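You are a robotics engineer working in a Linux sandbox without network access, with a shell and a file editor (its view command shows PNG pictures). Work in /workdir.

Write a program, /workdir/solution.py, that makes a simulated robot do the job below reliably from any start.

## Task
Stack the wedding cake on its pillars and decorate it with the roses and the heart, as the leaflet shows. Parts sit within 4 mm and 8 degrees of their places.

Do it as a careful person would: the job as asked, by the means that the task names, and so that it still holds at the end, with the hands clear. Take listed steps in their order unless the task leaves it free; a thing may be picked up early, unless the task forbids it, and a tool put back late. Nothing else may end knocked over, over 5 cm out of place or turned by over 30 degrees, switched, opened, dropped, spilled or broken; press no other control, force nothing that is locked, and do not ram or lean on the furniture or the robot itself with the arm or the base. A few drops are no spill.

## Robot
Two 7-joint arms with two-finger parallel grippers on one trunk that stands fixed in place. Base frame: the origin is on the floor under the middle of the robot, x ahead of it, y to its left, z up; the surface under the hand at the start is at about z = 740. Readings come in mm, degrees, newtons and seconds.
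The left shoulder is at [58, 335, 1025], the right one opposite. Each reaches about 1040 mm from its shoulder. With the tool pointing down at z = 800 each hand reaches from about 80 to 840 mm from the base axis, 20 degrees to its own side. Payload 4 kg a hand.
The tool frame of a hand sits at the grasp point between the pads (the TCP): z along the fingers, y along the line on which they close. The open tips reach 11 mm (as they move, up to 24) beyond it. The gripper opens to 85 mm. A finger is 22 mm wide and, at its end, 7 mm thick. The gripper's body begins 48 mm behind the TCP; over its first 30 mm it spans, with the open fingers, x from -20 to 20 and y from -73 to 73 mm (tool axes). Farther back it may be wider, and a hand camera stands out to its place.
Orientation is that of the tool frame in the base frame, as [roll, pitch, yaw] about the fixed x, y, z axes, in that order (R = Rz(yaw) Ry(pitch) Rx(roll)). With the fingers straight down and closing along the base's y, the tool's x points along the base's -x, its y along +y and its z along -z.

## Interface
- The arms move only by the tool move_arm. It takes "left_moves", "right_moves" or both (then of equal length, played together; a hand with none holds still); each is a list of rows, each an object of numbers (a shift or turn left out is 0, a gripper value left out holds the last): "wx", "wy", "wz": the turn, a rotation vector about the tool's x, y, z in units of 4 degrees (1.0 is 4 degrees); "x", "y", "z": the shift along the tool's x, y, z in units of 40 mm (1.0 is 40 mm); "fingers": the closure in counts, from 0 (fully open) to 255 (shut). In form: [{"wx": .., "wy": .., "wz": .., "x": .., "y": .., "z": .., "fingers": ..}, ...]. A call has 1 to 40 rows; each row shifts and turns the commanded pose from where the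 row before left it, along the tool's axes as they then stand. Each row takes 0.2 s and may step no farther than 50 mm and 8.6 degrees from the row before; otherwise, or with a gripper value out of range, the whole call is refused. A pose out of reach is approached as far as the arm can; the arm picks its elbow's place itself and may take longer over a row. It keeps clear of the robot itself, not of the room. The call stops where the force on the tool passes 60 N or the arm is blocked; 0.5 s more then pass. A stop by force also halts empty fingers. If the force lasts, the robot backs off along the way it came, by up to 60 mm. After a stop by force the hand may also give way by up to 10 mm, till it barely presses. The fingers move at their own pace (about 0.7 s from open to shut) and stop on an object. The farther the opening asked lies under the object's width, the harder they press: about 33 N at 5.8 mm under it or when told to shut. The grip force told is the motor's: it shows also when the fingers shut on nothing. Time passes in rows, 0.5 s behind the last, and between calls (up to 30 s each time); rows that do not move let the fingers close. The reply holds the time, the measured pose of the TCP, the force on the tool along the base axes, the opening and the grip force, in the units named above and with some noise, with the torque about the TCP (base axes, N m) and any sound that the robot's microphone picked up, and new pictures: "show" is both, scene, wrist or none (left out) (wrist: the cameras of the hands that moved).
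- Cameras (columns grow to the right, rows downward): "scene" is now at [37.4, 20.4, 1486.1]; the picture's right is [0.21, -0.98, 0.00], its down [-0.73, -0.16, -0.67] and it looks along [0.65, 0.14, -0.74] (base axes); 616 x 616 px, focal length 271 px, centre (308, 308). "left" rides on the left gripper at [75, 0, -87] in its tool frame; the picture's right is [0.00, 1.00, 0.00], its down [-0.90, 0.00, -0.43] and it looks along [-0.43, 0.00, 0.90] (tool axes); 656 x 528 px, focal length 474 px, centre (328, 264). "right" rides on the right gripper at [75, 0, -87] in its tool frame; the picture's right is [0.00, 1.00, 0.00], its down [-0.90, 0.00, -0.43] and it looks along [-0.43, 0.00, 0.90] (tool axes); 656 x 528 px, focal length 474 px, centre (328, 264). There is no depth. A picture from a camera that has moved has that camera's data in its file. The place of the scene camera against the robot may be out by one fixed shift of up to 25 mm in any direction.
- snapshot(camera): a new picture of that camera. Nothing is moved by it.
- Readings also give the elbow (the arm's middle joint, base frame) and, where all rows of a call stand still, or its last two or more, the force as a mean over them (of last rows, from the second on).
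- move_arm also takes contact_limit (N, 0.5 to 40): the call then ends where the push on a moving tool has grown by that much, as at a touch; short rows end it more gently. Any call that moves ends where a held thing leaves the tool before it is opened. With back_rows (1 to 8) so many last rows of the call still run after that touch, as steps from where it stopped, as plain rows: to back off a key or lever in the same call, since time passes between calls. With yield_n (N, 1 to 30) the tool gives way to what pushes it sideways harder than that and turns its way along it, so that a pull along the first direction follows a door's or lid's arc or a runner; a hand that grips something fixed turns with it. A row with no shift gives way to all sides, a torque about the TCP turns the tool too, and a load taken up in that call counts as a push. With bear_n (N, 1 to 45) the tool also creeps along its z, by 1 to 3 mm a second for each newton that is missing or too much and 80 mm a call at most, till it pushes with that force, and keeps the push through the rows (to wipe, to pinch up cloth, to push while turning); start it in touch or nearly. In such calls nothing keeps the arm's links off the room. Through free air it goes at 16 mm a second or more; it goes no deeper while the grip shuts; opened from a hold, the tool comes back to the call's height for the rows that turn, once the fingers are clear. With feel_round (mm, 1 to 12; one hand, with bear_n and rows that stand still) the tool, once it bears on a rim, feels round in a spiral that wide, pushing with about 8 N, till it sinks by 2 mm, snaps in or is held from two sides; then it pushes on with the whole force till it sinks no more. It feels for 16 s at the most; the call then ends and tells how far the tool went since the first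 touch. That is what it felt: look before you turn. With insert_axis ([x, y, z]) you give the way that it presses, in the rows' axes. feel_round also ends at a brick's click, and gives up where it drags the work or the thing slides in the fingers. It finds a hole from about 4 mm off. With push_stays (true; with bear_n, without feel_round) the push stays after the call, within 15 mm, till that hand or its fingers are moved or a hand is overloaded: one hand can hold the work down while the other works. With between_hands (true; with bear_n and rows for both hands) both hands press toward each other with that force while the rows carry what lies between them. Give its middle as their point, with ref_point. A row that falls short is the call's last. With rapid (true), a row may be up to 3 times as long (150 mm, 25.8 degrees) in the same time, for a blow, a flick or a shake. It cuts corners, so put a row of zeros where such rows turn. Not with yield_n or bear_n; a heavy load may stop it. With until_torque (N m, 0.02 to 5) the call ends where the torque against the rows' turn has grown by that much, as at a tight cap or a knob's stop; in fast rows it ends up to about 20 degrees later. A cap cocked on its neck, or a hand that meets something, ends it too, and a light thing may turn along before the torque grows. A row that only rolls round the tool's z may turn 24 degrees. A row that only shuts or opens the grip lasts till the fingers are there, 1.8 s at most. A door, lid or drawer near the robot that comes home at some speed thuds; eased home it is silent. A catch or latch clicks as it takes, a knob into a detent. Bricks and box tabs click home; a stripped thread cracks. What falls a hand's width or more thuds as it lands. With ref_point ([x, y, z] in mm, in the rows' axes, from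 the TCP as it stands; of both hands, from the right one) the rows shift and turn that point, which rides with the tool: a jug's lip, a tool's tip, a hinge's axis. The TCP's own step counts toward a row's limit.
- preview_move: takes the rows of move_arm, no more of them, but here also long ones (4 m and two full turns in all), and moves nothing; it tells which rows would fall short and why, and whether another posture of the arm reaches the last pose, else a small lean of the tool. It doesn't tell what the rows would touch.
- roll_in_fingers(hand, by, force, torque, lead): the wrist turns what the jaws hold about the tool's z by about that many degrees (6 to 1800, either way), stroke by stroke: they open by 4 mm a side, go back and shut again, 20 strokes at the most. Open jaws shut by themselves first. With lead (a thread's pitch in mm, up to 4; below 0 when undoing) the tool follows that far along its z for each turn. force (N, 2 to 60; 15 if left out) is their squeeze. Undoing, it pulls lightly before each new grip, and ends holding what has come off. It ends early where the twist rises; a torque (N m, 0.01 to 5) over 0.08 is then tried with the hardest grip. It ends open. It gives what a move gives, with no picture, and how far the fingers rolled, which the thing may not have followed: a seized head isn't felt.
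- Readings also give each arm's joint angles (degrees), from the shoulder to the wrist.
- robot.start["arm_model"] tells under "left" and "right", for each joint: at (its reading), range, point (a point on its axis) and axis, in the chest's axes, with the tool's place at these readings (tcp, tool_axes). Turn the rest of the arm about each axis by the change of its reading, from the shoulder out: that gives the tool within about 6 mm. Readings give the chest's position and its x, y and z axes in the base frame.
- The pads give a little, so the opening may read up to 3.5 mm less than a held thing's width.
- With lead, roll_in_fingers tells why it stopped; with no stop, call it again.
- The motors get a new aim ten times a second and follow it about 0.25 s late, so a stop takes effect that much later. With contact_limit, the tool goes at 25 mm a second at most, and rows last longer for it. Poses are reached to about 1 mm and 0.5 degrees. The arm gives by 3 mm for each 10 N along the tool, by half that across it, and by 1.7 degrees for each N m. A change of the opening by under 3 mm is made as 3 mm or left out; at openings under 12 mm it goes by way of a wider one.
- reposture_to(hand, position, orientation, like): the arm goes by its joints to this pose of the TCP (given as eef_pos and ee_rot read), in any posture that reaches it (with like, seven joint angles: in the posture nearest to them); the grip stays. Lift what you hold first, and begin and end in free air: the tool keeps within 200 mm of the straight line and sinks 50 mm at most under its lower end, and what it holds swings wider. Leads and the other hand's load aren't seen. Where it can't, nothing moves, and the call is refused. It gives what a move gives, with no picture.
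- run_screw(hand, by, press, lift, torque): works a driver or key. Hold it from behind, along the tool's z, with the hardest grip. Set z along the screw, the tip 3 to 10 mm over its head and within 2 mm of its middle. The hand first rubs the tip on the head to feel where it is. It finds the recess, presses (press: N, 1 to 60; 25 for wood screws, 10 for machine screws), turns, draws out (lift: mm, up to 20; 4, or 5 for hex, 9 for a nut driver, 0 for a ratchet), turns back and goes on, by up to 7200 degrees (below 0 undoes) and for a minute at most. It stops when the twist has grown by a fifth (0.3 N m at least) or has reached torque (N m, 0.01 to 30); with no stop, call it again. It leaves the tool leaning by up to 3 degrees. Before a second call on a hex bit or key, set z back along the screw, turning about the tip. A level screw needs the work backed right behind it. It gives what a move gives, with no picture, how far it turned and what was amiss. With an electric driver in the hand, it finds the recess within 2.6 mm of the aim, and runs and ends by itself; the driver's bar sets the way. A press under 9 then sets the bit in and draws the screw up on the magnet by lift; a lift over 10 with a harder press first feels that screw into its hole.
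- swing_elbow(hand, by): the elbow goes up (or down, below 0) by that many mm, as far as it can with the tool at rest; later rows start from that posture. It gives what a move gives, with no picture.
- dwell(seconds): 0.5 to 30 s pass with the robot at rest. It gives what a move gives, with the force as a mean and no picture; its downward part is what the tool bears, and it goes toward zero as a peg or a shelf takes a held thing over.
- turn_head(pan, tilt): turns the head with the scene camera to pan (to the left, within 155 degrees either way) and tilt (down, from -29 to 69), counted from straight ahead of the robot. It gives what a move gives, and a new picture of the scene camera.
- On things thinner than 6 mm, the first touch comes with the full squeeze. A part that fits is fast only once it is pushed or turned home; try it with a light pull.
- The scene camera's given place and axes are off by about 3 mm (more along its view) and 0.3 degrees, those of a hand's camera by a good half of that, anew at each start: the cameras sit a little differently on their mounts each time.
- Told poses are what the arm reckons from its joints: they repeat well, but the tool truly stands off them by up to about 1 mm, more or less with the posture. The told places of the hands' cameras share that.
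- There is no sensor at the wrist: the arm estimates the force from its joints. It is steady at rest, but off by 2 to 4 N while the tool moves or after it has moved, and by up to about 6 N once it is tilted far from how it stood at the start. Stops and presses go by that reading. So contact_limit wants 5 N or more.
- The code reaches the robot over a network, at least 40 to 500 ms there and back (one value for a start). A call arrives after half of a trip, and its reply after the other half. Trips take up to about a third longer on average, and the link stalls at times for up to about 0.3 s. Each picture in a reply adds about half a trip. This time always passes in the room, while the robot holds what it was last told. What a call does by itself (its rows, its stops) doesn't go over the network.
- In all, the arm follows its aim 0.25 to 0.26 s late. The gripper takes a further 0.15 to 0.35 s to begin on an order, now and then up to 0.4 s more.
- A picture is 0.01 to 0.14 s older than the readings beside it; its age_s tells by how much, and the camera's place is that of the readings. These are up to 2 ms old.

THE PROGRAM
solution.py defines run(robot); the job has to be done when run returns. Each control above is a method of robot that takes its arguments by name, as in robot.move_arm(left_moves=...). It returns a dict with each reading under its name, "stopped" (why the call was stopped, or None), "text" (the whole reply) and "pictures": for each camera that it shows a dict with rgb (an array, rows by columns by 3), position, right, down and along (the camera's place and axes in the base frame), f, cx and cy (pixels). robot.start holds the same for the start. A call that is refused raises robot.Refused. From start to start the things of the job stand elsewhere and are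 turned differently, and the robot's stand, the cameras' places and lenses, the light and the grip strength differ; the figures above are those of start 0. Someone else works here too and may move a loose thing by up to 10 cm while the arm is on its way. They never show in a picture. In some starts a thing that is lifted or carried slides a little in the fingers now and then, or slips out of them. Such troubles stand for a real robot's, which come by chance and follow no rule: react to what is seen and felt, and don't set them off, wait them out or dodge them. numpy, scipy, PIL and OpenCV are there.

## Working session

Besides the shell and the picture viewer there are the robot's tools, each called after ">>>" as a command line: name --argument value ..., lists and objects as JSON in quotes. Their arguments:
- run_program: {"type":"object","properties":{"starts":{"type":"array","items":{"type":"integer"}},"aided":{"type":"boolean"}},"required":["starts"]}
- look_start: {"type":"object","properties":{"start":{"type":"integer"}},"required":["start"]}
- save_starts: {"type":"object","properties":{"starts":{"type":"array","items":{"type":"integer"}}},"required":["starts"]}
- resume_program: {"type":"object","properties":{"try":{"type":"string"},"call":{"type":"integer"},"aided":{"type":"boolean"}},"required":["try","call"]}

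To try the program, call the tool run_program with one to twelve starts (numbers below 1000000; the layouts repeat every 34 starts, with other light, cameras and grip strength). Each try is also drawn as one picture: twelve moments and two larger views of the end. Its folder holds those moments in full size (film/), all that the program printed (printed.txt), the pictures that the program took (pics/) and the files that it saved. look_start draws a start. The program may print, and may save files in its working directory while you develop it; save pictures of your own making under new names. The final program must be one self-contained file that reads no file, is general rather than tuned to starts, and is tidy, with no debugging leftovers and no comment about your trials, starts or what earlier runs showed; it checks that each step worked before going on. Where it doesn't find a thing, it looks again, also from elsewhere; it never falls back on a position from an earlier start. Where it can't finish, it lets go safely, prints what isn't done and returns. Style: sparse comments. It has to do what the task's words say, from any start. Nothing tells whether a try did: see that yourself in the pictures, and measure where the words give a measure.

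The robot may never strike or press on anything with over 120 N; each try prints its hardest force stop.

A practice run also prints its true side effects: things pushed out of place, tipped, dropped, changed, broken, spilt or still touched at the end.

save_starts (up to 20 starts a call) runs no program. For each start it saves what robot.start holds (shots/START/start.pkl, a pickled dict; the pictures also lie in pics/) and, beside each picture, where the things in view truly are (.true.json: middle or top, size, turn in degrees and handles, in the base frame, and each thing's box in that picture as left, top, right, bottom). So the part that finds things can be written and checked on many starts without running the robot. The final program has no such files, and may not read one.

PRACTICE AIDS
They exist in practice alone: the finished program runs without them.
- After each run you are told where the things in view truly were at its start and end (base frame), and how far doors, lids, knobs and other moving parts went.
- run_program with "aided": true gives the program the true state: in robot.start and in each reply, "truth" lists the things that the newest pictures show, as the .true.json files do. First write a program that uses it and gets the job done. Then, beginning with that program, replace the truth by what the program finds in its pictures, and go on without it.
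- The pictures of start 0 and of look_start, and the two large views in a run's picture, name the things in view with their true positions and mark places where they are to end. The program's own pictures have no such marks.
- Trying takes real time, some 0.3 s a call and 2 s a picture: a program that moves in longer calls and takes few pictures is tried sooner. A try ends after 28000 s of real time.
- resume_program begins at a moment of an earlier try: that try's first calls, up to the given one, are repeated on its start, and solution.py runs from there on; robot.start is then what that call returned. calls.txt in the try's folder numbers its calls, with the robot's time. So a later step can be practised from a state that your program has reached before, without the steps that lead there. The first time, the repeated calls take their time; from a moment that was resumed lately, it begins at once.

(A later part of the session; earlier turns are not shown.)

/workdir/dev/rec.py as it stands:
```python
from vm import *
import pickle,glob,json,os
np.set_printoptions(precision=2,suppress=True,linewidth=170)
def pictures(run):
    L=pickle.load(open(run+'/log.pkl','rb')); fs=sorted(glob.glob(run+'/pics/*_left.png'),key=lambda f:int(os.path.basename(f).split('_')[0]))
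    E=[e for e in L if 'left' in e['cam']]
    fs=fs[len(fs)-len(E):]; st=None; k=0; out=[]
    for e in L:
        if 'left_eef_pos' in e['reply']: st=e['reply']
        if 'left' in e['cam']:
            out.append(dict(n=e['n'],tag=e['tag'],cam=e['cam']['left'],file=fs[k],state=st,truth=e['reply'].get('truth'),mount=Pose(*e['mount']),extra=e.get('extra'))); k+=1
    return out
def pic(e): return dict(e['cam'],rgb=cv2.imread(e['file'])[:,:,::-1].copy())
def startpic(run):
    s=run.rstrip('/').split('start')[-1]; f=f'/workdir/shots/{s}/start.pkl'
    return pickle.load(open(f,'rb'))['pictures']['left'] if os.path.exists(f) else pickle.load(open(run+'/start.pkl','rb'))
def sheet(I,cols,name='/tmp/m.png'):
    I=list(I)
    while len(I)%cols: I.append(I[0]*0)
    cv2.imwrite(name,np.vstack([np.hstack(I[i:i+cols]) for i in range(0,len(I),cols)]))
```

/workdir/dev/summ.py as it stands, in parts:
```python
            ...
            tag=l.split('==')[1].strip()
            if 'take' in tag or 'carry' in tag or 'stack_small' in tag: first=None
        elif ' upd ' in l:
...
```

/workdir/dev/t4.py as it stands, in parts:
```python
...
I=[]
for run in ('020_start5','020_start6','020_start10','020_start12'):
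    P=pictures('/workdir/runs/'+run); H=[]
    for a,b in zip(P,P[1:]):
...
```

View /tmp/m.png

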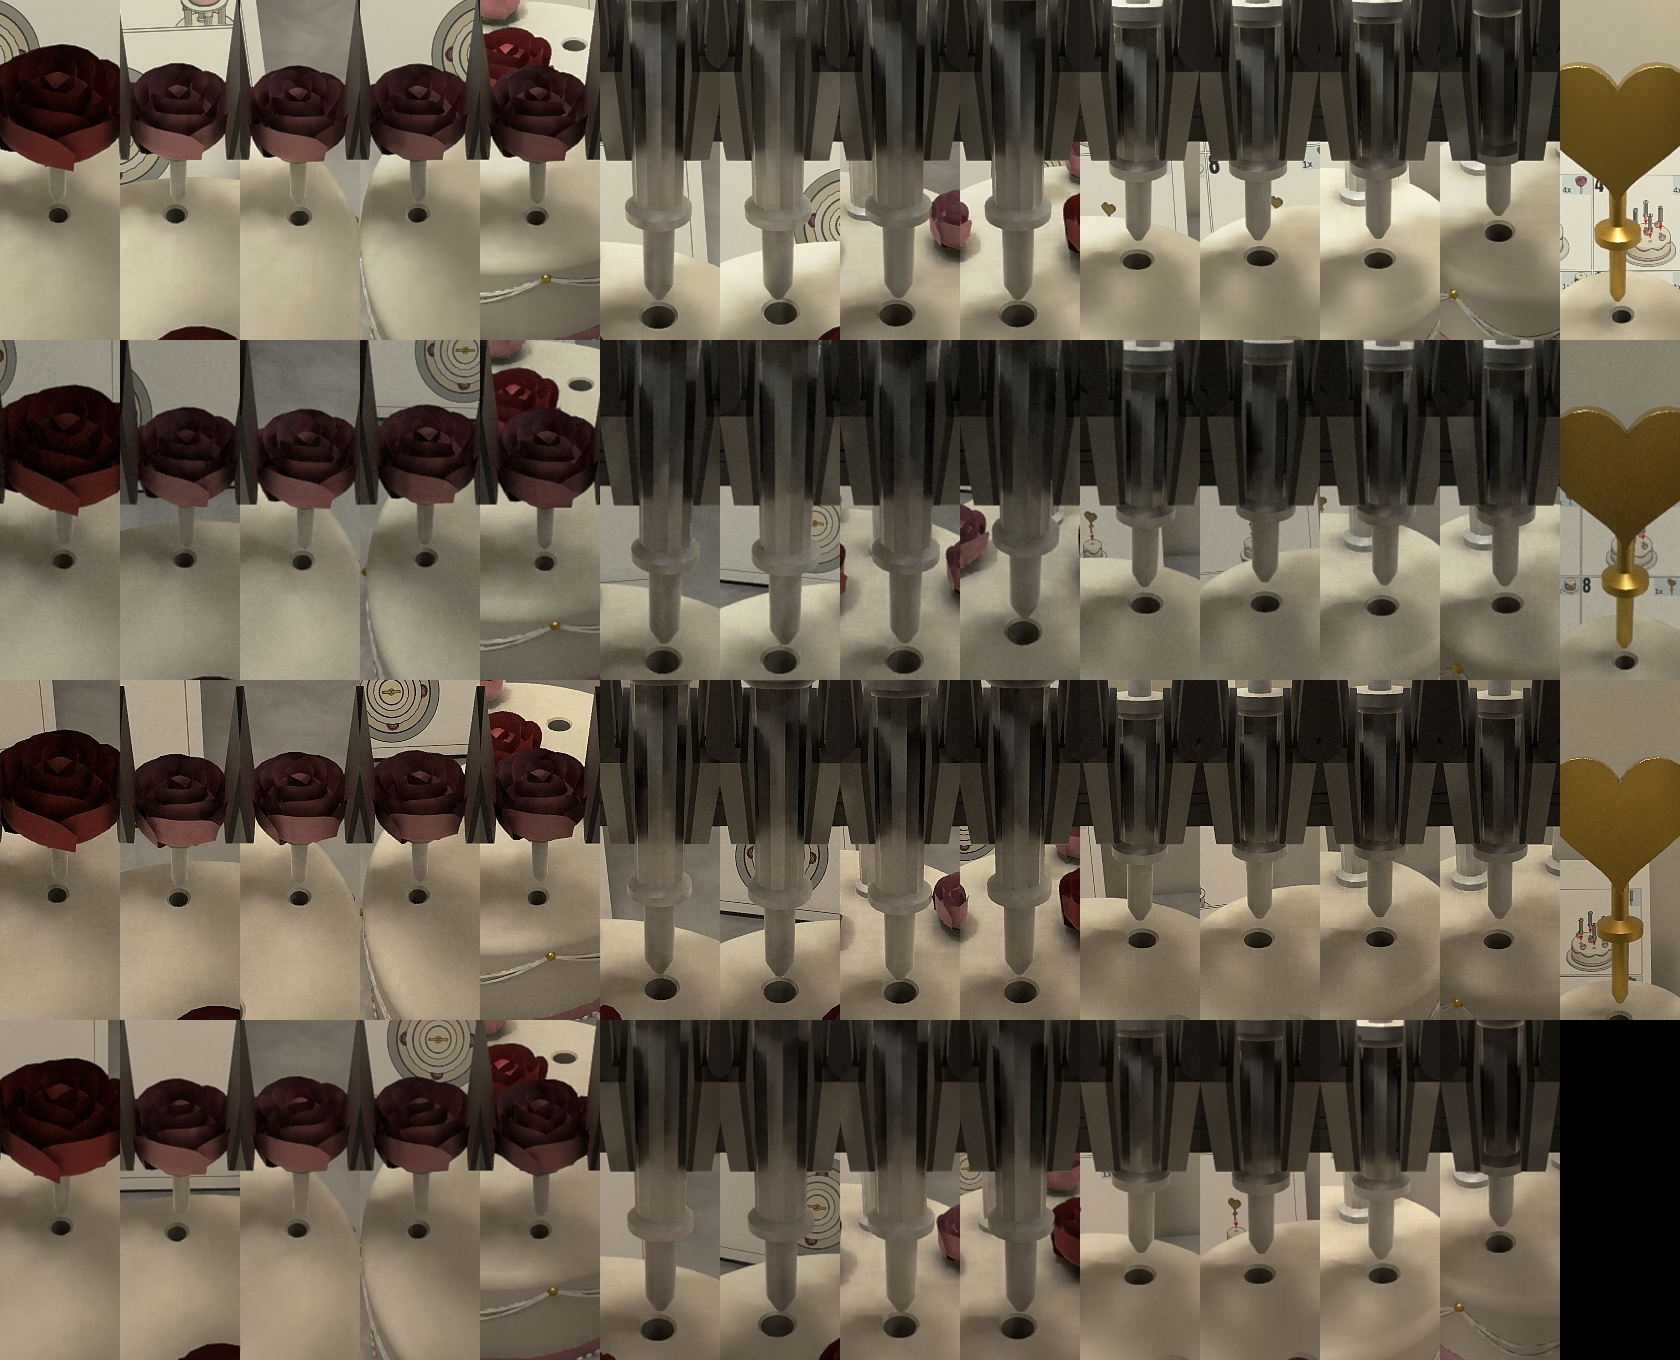

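```bash
cd /workdir/dev; cat > t5.py <<'E'
from rec import *
I=[]
for run in ('020_start10','020_start5'):
    P=pictures('/workdir/runs/'+run)
    for t in ('carry','stack_small'):
        H=[e for e in P if e['tag'].startswith(t)]
        H=H[:5] if t=='carry' else H[-5:]
        for e in H:
            im=cv2.resize(pic(e)['rgb'][::-1,::-1,::-1],None,fx=.55,fy=.55,interpolation=cv2.INTER_AREA); cv2.putText(im,str(e['n']),(3,14),0,.5,(0,255,0)); I.append(im)
sheet(I,5)
E
python3 t5.py
```

```text
(no output)
```

View /tmp/m.png

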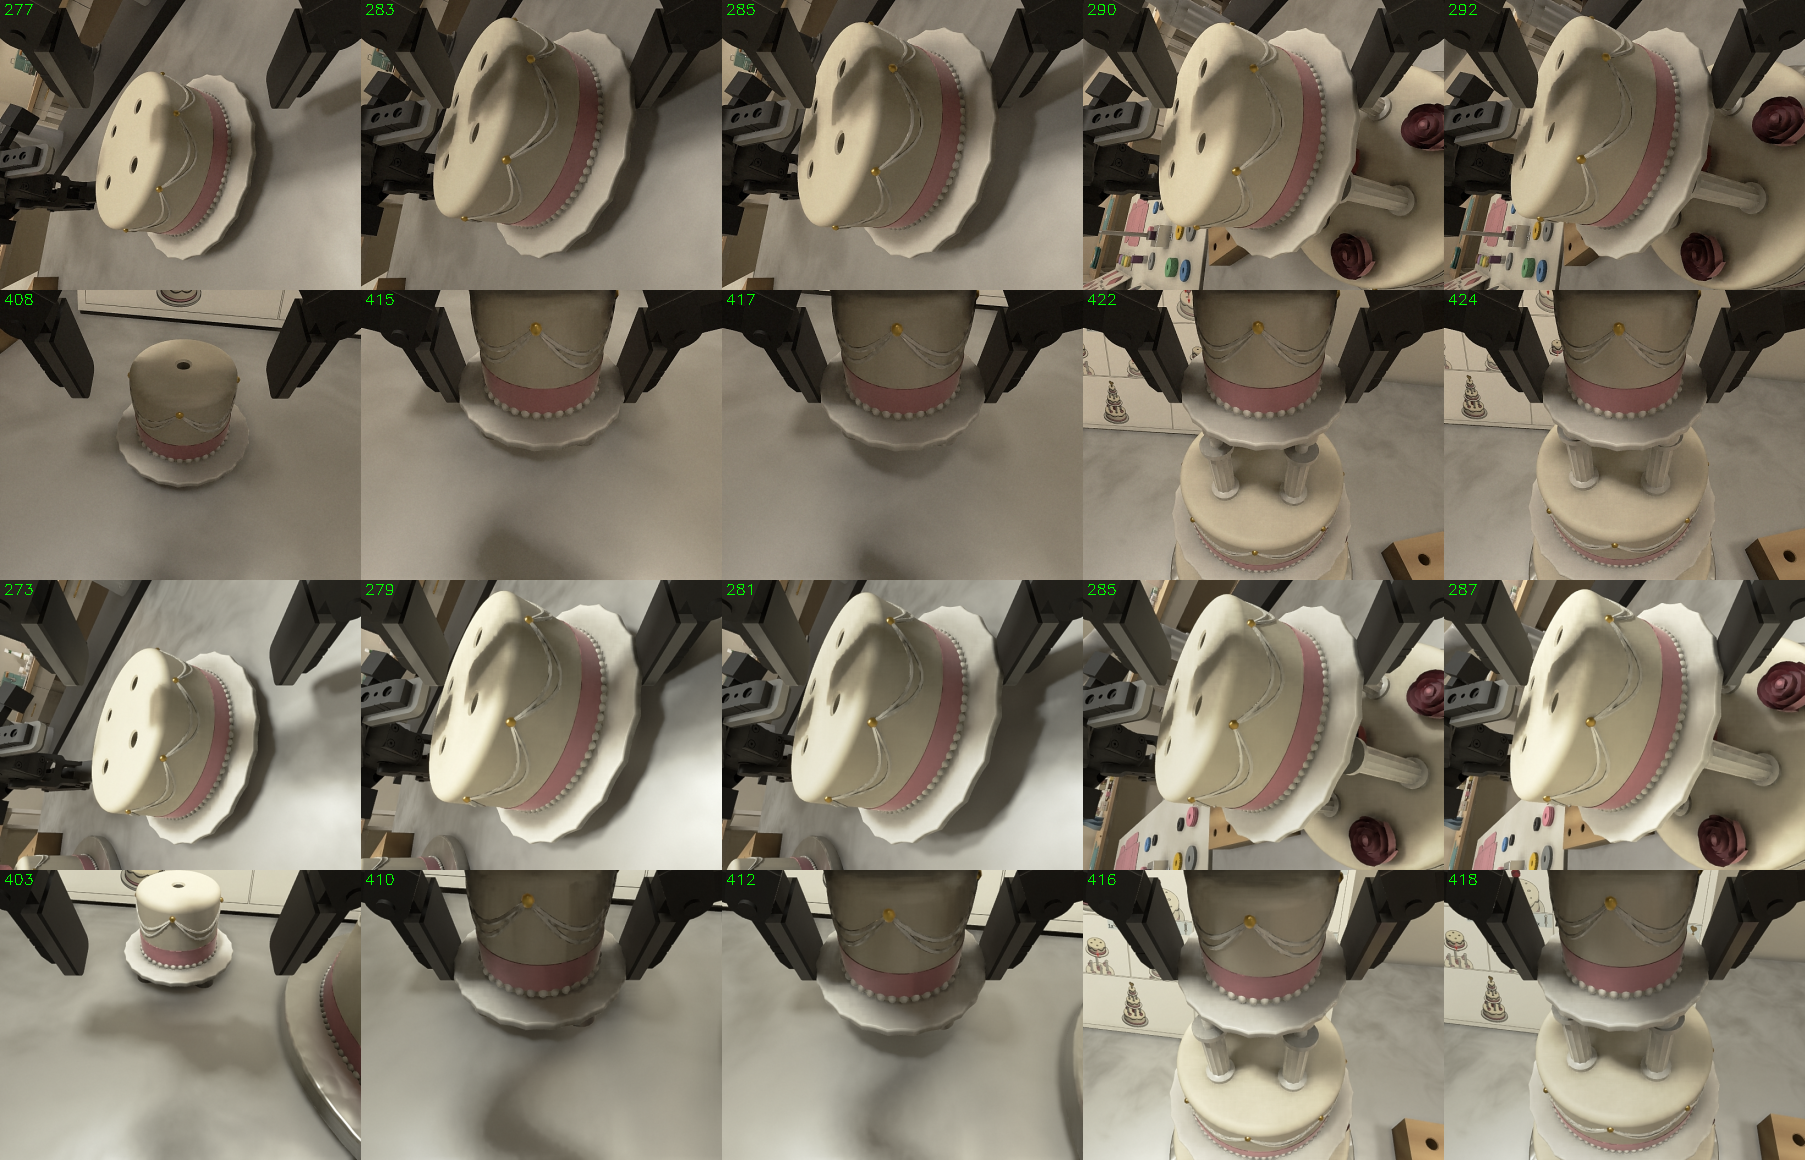

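```bash
cd /workdir/dev; cat build.sh; wc -l src/*; cat src/a_model.py
```

```text
#!/bin/bash
# build.sh [dev]
cd /workdir/dev/src
cat [a-y]_*.py > ../vm.py
if [ "$1" = dev ]; then cat ../vm.py z_dev.py > /workdir/solution.py; else cp ../vm.py /workdir/solution.py; fi
python3 -m pyflakes ../vm.py 2>/dev/null; python3 -c "import ast;ast.parse(open('/workdir/solution.py').read())"; wc -l ../vm.py
  246 src/a_model.py
  179 src/b_vision.py
   98 src/c_moving.py
  375 src/d_job.py
   93 src/z_dev.py
  991 total
"""Builds the wedding cake in the leaflet's order. Lengths are in mm, angles in degrees."""
from dataclasses import dataclass
from functools import cached_property, lru_cache
from itertools import combinations, islice, product

import cv2
import numpy as np
from scipy.optimize import least_squares
from scipy.spatial.transform import Rotation

UP = np.array([0.0, 0.0, 1.0])
DOWN = np.diag([-1.0, 1.0, -1.0])
SHOULDER = {"left": np.array([58.0, 335.0, 1025.0]), "right": np.array([58.0, -335.0, 1025.0])}
ARM_LENGTH = 712.0
HAND_LENGTH = 309.5
OPEN = 85.3
TABLE = 740.0
CAMERA_AT = np.array([75.0, 0.0, -87.4])
CAMERA_DIP = 64.5
CAMERA_AXES = np.array([[0.0, -0.9027, -0.4303], [1.0, 0.0, 0.0], [0.0, -0.4303, 0.9027]])


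class Trouble(Exception):
    """A step did not work."""


# Geometry

def turn(axis, degrees):
    return Rotation.from_euler(axis, degrees, degrees=True).as_matrix()


def wrap(degrees, period=360.0):
    return (degrees + period / 2) % period - period / 2


def bearing(vector):
    return np.degrees(np.arctan2(vector[1], vector[0]))


def ahead(heading):
    return turn("z", heading)[:, 0]


def leaning(heading, lean):
    """Fingers down and leaning toward the heading, with the camera on the rear side."""
    return turn("z", heading) @ turn("y", -lean) @ DOWN


class Pose:
    def __init__(self, p, R=np.eye(3)):
        self.p, self.R = np.array(p, float), R

    def __matmul__(self, other):
        return Pose(self.at(other.p), self.R @ other.R)

    def at(self, points):
        return self.p + np.asarray(points, float) @ self.R.T

    def inverse(self):
        return Pose(-self.R.T @ self.p, self.R.T)

    def moved(self, shift):
        return Pose(self.p + shift, self.R)

    def turn_to(self, other):
        return Rotation.from_matrix(self.R.T @ other.R).as_rotvec(degrees=True)

    def toward(self, other, share):
        part = Rotation.from_rotvec(self.turn_to(other) * share, degrees=True).as_matrix()
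        return Pose(self.p + (other.p - self.p) * share, self.R @ part)

    def distance(self, other):
        return np.linalg.norm(other.p - self.p)

    @property
    def yaw(self):
        return bearing(self.R[:, 0])

    @property
    def tilt(self):
        return np.degrees(np.arccos(min(1.0, self.R[2, 2])))


def upright(p, yaw):
    return Pose(p, turn("z", yaw))


def ring(radius, z, count):
    angles = np.arange(count) * 2 * np.pi / count
    return np.c_[radius * np.cos(angles), radius * np.sin(angles), np.full(count, z)]


def line(start, goal, step, twist=7.0, eased=False):
    """Poses from start to goal, both included."""
    rows = max(start.distance(goal) / step, np.linalg.norm(start.turn_to(goal)) / twist, 1)
    shares = np.linspace(0, 1, int(np.ceil(rows * (1.6 if eased else 1))) + 1)
    if eased:
        shares = (1 - np.cos(np.pi * shares)) / 2
    return [start.toward(goal, share) for share in shares]


# The hand

def fingertip(opening):
    """How far the tips stand beyond the TCP."""
    return np.sqrt(57.5 ** 2 - (37 - (OPEN - opening) / 2) ** 2) - 33


@lru_cache(maxsize=None)
def hand_points(opening):
    def box(x, y, z, step):
        axes = [np.linspace(lo, hi, int(np.ceil((hi - lo) / step)) + 1) for lo, hi in (x, y, z)]
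        return np.stack(np.meshgrid(*axes), -1).reshape(-1, 3)

    pad, tip = opening / 2, fingertip(opening)
    finger = np.vstack([box((-11, 11), (pad, pad + 8), (tip - 8, tip), 6),
                        box((-11, 11), (pad, pad + 12), (tip - 22, tip - 14), 8),
                        box((-12, 12), (pad, pad + 17), (tip - 36, tip - 29), 9),
                        box((-14, 14), (pad + 12, pad + 31), (tip - 57, tip - 45), 10),
                        box((-20, 20), (pad + 2, pad + 13), (tip - 50, tip - 39), 11),
                        box((-20, 20), (25, 45), (-66, -56), 11),
                        box((-12, 12), (50, 68), (-92, -60), 12)])
    wrist = [ring(46, z, 14) for z in range(-300, -110, 20)]
    return np.vstack([finger, finger * [1, -1, 1], *wrist,
                      box((-37, 37), (-43, 43), (-100, -70), 16),
                      box((48, 91), (-16, 16), (-106, -72), 12),
                      box((-60, 60), (-45, 45), (-150, -120), 18)])


def clearance(points, columns):
    """Least distance from the points to upright columns, given as rows of x, y, radius and top."""
    side = np.hypot(points[:, :1] - columns[:, 0], points[:, 1:2] - columns[:, 1]) - columns[:, 2]
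    over = points[:, 2:] - columns[:, 3]
    return np.where((side > 0) & (over > 0), np.hypot(side, over), np.maximum(side, over)).min()


def spare_reach(pose, hand="left"):
    return ARM_LENGTH - np.linalg.norm(pose.at([0, 0, -HAND_LENGTH]) - SHOULDER[hand])


def facing(point):
    """The heading from the left shoulder; the wrist turns far to the left of it, hardly to the right."""
    return bearing(point - SHOULDER["left"])


# The kit

@dataclass(frozen=True)
class Kind:
    """A part with a spike. Its origin lies where it meets the surface it stands in."""
    name: str
    radius: float
    height: float
    spike: float
    hole: float
    width: float
    opening: float
    grips: tuple

    def tool(self, grip):
        """The tool's pose on the part, from its lean and the place of the pads' front corner."""
        lean, past, level = grip
        R = leaning(0, lean)
        return Pose([past, 0, level] - R @ [-11, 0, fingertip(self.width)], R)

    def points(self):
        return np.vstack([[0, 0, -self.spike], ring(self.hole, 6 - self.spike, 4), ring(self.radius, 0, 8)])


LARGE_ROSE = Kind("large rose", 17.5, 26, 23, 3.0, 34, 48, ((15, 8.5, 10), (25, 9.5, 13.5)))
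ROSE = Kind("rose", 13.5, 22, 23, 3.0, 26.5, 40, ((15, 8.5, 10), (25, 9, 13)))
LONG_PILLAR = Kind("long pillar", 10, 73, 31, 5.3, 14.6, 32, ((35, 11, 31), (28, 9, 26), (43, 11, 37)))
SHORT_PILLAR = Kind("short pillar", 8.5, 53, 24, 4.5, 12, 28, ((35, 8, 18), (26, 5.5, 13.5), (43, 8, 22)))
HEART = Kind("heart", 20, 52, 22, 3.0, 41, 56, ((35, 14, 39), (45, 14, 43)))
ROSES = (LARGE_ROSE, ROSE)


@dataclass(eq=False)
class Site:
    """A hole for one kind of part."""
    kind: Kind
    u: float
    v: float
    filled: bool = False


@dataclass
class Mark:
    """Something on a stand that shows as a blob in a picture."""
    look: str
    point: np.ndarray
    size: float
    site: Site = None


class Stand:
    """A tier or the rack. Its place is the middle of its foot, and level the height it should rest at."""

    def __init__(self, name, height, radius, sites, bulk, beads=0):
        self.name, self.height, self.radius, self.sites = name, height, radius, sites
        self.bulk, self.beads = bulk, beads
        self.place, self.level = None, TABLE

    def hole(self, site):
        return self.place.at([site.u, site.v, self.height])

    def top(self):
        return self.place.at([0, 0, self.height])

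    def marks(self):
        marks = [Mark("gold", point, 1.6) for point in ring(self.radius + 0.6, self.height - 7, self.beads)]
        for site in self.sites:
            kind, point = site.kind, np.array([site.u, site.v, self.height])
            if not site.filled:
                marks.append(Mark("dark", point - 0.5 * UP, kind.hole, site))
            elif kind in ROSES:
                marks.append(Mark("red", point + 0.55 * kind.height * UP, kind.radius, site))
        return marks

    def columns(self, body=True, without=None):
        local = list(self.bulk) if body else []
        for site in self.sites:
            if site.filled and site is not without:
                top = self.height + site.kind.height
                spread = [(v, 4.5) for v in range(-16, 17, 4)] if site.kind is HEART else [(0, site.kind.radius)]
                local += [(site.u, site.v + v, radius, top) for v, radius in spread]
        return [(*self.place.at([u, v, 0])[:2], radius, self.place.p[2] + top) for u, v, radius, top in local]


def square(kind, half):
    return [Site(kind, u, v) for u in (half, -half) for v in (half, -half)]


def make_stands():
    cross = [Site(ROSE, u, v) for u, v in ((70, 0), (0, 70), (0, -70), (-70, 0))]
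    rows = [Site(kind, u, v, True) for kind, u in ((ROSE, -78), (SHORT_PILLAR, 26), (LONG_PILLAR, 78))
            for v in (75, 25, -25, -75)]
    return (Stand("bottom tier", 82, 90, [Site(LARGE_ROSE, 0, 0), *cross, *square(LONG_PILLAR, 36)],
                  [(0, 0, 112, 12), (0, 0, 92, 82)], beads=8),
            Stand("middle tier", 66, 55, square(SHORT_PILLAR, 21), [(0, 0, 72, 14), (0, 0, 57, 66)], beads=8),
            Stand("small tier", 59, 27, [Site(HEART, 0, 0)], [(0, 0, 41, 14), (0, 0, 29, 59)], beads=4),
            Stand("rack", 42, 100, [Site(LARGE_ROSE, -26, 50, True), Site(HEART, -26, -50, True), *rows],
                  [(u, v, 50, 42) for u in (-70, 0, 70) for v in (-67, 0, 67)]))
```

```bash
cd /workdir/dev; cat src/b_vision.py
```

```text
# Seeing

def log_colour(picture):
    return np.log(cv2.GaussianBlur(picture["rgb"].astype(np.float32), (0, 0), 0.7) + 4)


def colour_cast(picture):
    """Most of a picture taken from above shows the grey table."""
    usable = (picture["rgb"].max(2) < 250) & (picture["rgb"].min(2) > 50)
    colour = log_colour(picture)[usable]
    return np.median(colour - colour[:, 1:2], axis=0)


def blobs(mask, least, most):
    count, labels, stats, _ = cv2.connectedComponentsWithStats(mask.astype(np.uint8))
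    found = []
    for label in range(1, count):
        x, y, w, h, area = stats[label]
        if least <= area <= most and x > 0 and y > 0 and x + w < mask.shape[1] and y + h < mask.shape[0]:
            rows, cols = np.nonzero(labels[y:y + h, x:x + w] == label)
            found.append(np.c_[cols + x, rows + y].astype(float))
    return found


class View:
    """A picture of the left hand's camera. Mount is the camera's true pose in the tool frame."""

    def __init__(self, picture, mount, cast):
        axes = np.stack([picture["right"], picture["down"], picture["along"]], 1)
        R = Rotation.from_matrix(axes @ CAMERA_AXES.T).as_matrix()
        self.tool = Pose(picture["position"] - R @ CAMERA_AT, R)
        self.eye = self.tool @ mount
        self.f, self.centre = picture["f"], np.array([picture["cx"], picture["cy"]]) - 0.5
        colour = log_colour(picture) - cast
        self.light = colour.mean(2)
        self.yellow = colour[..., 1] - colour[..., 2]
        self.red = colour[..., 0] - colour[..., 1] - self.yellow

    def project(self, points):
        local = (points - self.eye.p) @ self.eye.R
        return local[..., :2] / local[..., 2:] * self.f + self.centre

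    def on_plane(self, pixels, z):
        rays = np.c_[(np.atleast_2d(pixels) - self.centre) / self.f, np.ones(len(np.atleast_2d(pixels)))]
        rays = rays @ self.eye.R.T
        return self.eye.p + rays * (z - self.eye.p[2]) / np.minimum(rays[:, 2:], -1e-3)

    def scale(self, point):
        """Millimetres to a pixel at that point."""
        return (point - self.eye.p) @ self.eye.R[:, 2] / self.f

    def sample(self, channel, points):
        pixels = self.project(points).astype(np.float32).reshape(-1, points.shape[-2], 2)
        return cv2.remap(channel, pixels, None, cv2.INTER_LINEAR).reshape(points.shape[:-1] + channel.shape[2:])

    @cached_property
    def blobs(self):
        around = cv2.morphologyEx(self.light, cv2.MORPH_CLOSE, np.ones((55, 55), np.uint8))
        golden = cv2.morphologyEx(self.yellow, cv2.MORPH_TOPHAT, np.ones((33, 33), np.uint8))
        return {"dark": blobs((self.light < around - 0.53) & (self.red < 0.2), 6, 2500),
                "gold": blobs((golden > 0.21) & (self.light > np.log(38)), 3, 900),
                "red": blobs(cv2.morphologyEx(np.uint8(self.red > 0.24), cv2.MORPH_CLOSE, np.ones((3, 3))), 80, 40000)}

    def spots(self, look, size, z):
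        """Pixels and places, at height z, of the blobs that have this look and radius."""
        found = []
        for blob in self.blobs[look]:
            pixel = blob.mean(0)
            point = self.on_plane(pixel, z)[0]
            if look == "dark":
                narrow, wide = 2 * np.sqrt(np.abs(np.linalg.eigvalsh(np.cov(self.on_plane(blob, z)[:, :2].T))))
                fits = abs(wide - size - 0.3) < 0.85 and narrow > 0.72 * wide
            else:
                slant = np.cos(np.arctan(np.linalg.norm(pixel - self.centre) / self.f))
                share = np.sqrt(len(blob) / np.pi * slant) * self.scale(point) / size
                fits = 0.5 < share < 1.7 if look == "gold" else 0.8 < share < 1.15
            if fits:
                found.append((pixel, point))
        return found


@dataclass
class Match:
    view: View
    mark: Mark
    pixel: np.ndarray
    point: np.ndarray

    def misfit(self, place):
        point = place.at(self.mark.point)
        doubt = {"dark": 0.3, "gold": 0.45, "red": 1.5}[self.mark.look]
        return (self.view.project(point) - self.pixel) * self.view.scale(point) / doubt


def agreeing(matches, place):
    """The matches that agree with this place, one for each mark in each view."""
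    points = place.at([match.mark.point for match in matches])
    gaps = np.linalg.norm(points[:, :2] - [match.point[:2] for match in matches], axis=1)
    best = {}
    for k in np.nonzero(gaps < 4.5)[0]:
        match, key = matches[k], (id(matches[k].view), id(matches[k].mark))
        outward, sight = (points[k] - place.p)[:2], match.view.eye.p - points[k]
        hidden = match.mark.look == "gold" and outward @ sight[:2] < 0.2 * np.linalg.norm(outward) * np.linalg.norm(sight)
        if not hidden and gaps[k] < (4.5 if match.mark.look == "red" else 3.0) and gaps[k] < best.get(key, (9,))[0]:
            best[key] = (gaps[k], match)
    return [match for _, match in best.values()], sum(1 - gap / 10 for gap, _ in best.values())


def has_ribbon(view, stand, place):
    toward = bearing(view.eye.p - place.p)
    points = np.array([place.p + ahead(toward + a) * stand.radius + z * UP
                       for z in (19, 23, 27) for a in range(-60, 61, 20)])
    return (view.sample(view.red, points).reshape(3, -1).max(0) > 0.12).sum() >= 3


def identify(views, stand, guess, others=()):
    """Pairs blobs with the stand's marks. Of places that fit alike, the one nearest the guess is taken."""
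    level = stand.level if guess is None else guess.p[2]
    matches, spots = [], {}
    for view, mark in product(views, stand.marks()):
        key = (id(view), mark.look, mark.size, mark.point[2])
        if key not in spots:
            spots[key] = view.spots(mark.look, mark.size, level + mark.point[2])
        matches += [Match(view, mark, pixel, point) for pixel, point in spots[key]
                    if guess is None or np.linalg.norm((point - guess.p)[:2]) < 2 * stand.radius + 130]
    places = [] if guess is None else [(guess.yaw, match, match) for match in matches]
    for a, b in combinations(matches, 2):
        wanted, seen = (b.mark.point - a.mark.point)[:2], (b.point - a.point)[:2]
        if np.hypot(*wanted) > 15 and abs(np.hypot(*wanted) - np.hypot(*seen)) < 3:
            places.append((bearing(seen) - bearing(wanted), a, b))
    best = (0, None, [])
    for yaw, a, b in places:
        place = upright((a.point + b.point - turn("z", yaw) @ (a.mark.point + b.mark.point)) / 2, yaw)
        place.p[2] = level
        if any(np.linalg.norm((place.p - other.place.p)[:2]) < other.radius + stand.radius for other in others):
            continue
        found, score = agreeing(matches, place)
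        swung = abs(wrap(yaw - (0 if guess is None else guess.yaw)))
        score -= swung / 150
        if guess is None or np.linalg.norm((place.p - guess.p)[:2]) > 12 or swung > 12:
            enough = len(found) >= (2 if stand.beads == 4 else 4)
            if not enough or (stand.beads and len(found) < 6 and not has_ribbon(views[0], stand, place)):
                continue
            score -= 0.9
        if score > best[0]:
            best = (score, place, found)
    return best[1:]


def refine(matches, place, level, slack):
    """The place that fits the matches best; slack says how far height and tilt may be off."""
    def changed(q):
        return Pose(place.p + q[:3], Rotation.from_rotvec(q[3:], degrees=True).as_matrix() @ place.R)

    def misfits(q):
        expected = [(place.p[2] + q[2] - level) / slack, *(q[3:5] / (0.3 * slack)), q[5] / 3]
        return np.concatenate([*(match.misfit(changed(q)) for match in matches), expected])

    result = changed(least_squares(misfits, np.zeros(6), loss="soft_l1", f_scale=1.5).x)
    return result if slack > 2 else upright(result.p, result.yaw)


def fit_mount(matches, place, level):
    """The camera's mount and the stand's place, from its marks in several views, and what misfit is left."""
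    def unpack(q):
        mount = Pose(CAMERA_AT + q[:3], CAMERA_AXES @ Rotation.from_rotvec(q[3:6], degrees=True).as_matrix())
        return mount, upright(place.p + q[6:9], place.yaw + q[9])

    def misfits(q):
        mount, there = unpack(q)
        for match in matches:
            match.view.eye = match.view.tool @ mount
        return np.concatenate([*(match.misfit(there) for match in matches),
                               q[:3] / 1.2, q[3:6] / 0.15, [(there.p[2] - level) / 1.0]])

    result = least_squares(misfits, np.zeros(10), loss="soft_l1", f_scale=1.5)
    return *unpack(result.x), np.sqrt(np.mean(misfits(result.x) ** 2))
```

```bash
cd /workdir/dev; cat src/c_moving.py
```

```text
# Moving

def row(a, b):
    values = [*(a.R.T @ (b.p - a.p) / 40), *(a.turn_to(b) / 4)]
    return dict(zip(("x", "y", "z", "wx", "wy", "wz"), map(float, values)))


def rows(path):
    return [row(a, b) for a, b in zip(path, path[1:])]


def closure(opening):
    return int(np.clip(round((OPEN - opening) / OPEN * 255), 0, 255))


def through(stops, step, eased=False):
    return stops[:1] + [pose for a, b in zip(stops, stops[1:]) for pose in line(a, b, step, eased=eased)[1:]]


def routes(start, goal):
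    """Ways from start to goal, shortest first: straight, or raised and drawn back toward the robot."""
    found = []
    for rise, back, late in product((0, 40, 90, 150, 220, 300, 380), (0, 70, 150, 240), (False, True)):
        level = min(start.p[2], goal.p[2]) + rise
        limit = max(max(start.p[0], goal.p[0]) - back, 330)
        first, last = (Pose([min(end.p[0], limit), end.p[1], max(end.p[2], level)], end.R) for end in (start, goal))
        stops = [start, first, last, goal]
        if late:
            stops[1:3] = Pose([*start.p[:2], first.p[2]], start.R), first, last, Pose([*goal.p[:2], last.p[2]], goal.R)
        stops = stops[:1] + [b for a, b in zip(stops, stops[1:]) if a.distance(b) > 0 or a.R is not b.R]
        found.append((sum(a.distance(b) + 10 for a, b in zip(stops, stops[1:])), stops))
    return [stops for _, stops in sorted(dict(found).items())]


def is_free(stops, points, columns, hand):
    """Whether the route is in reach and keeps a margin, which may shrink toward its ends."""
    ends = [(end, clearance(end.at(points), columns)) for end in (stops[0], stops[-1])]
    reach = min(12, *(spare_reach(end, hand) for end, _ in ends))
    for pose in through(stops, 14)[1:-1]:
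        margin = min(22, *(room + 0.15 * pose.distance(end) - 1 for end, room in ends))
        if spare_reach(pose, hand) < reach or clearance(pose.at(points), columns) < margin:
            return False
    return True


class Arms:
    """The robot's controls. Moves return why they were stopped, or None."""

    def __init__(self, robot):
        self.robot, self.state = robot, robot.start

    def pose(self, hand="left"):
        return Pose(self.state[f"{hand}_eef_pos"], turn("xyz", self.state[f"{hand}_ee_rot"]))

    def width(self, hand="left"):
        return self.state[f"{hand}_grip_width"]

    def squeeze(self):
        return self.state["left_gripper_force"]

    def play(self, paths, opening=None, **options):
        moves = {f"{hand}_moves": rows(path) + [{}] * 3 for hand, path in paths.items()}
        first = next(iter(moves.values()))
        if opening is not None:
            first[0]["fingers"] = closure(opening)
        for k in range(0, len(first), 40):
            self.state = self.robot.move_arm(**{name: part[k:k + 40] for name, part in moves.items()}, **options)
            if self.state["stopped"]:
                break
        return self.state["stopped"]

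    def go(self, goal, step=40, hand="left", **options):
        return self.play({hand: line(self.pose(hand), goal, step)}, **options)

    def shift(self, by, step=20):
        return self.go(self.pose().moved(by), step)

    def lower(self, goal, step, point=(0, 0, 0), hand="left", **options):
        """Brings a point of the tool over its goal and then straight there. The wrist, which has play, keeps still."""
        pose = self.pose(hand)
        way = goal.at(point) - pose.at(point)
        over = pose.moved([way[0], way[1], np.clip(way[2], -1, 1)])
        return self.play({hand: through([pose, over, pose.moved(way)], step)}, **options)

    def grip(self, opening):
        self.state = self.robot.move_arm(left_moves=[{"fingers": closure(opening)}])

    def wait(self, seconds):
        self.state = self.robot.dwell(seconds=seconds)

    def can_follow(self, stops, hand="left"):
        reply = self.robot.preview_move(**{f"{hand}_moves": rows(stops)})
        return f"{hand} hand would fall short" not in reply

    def picture(self):
        return self.robot.snapshot(camera="left")["pictures"]["left"]
```

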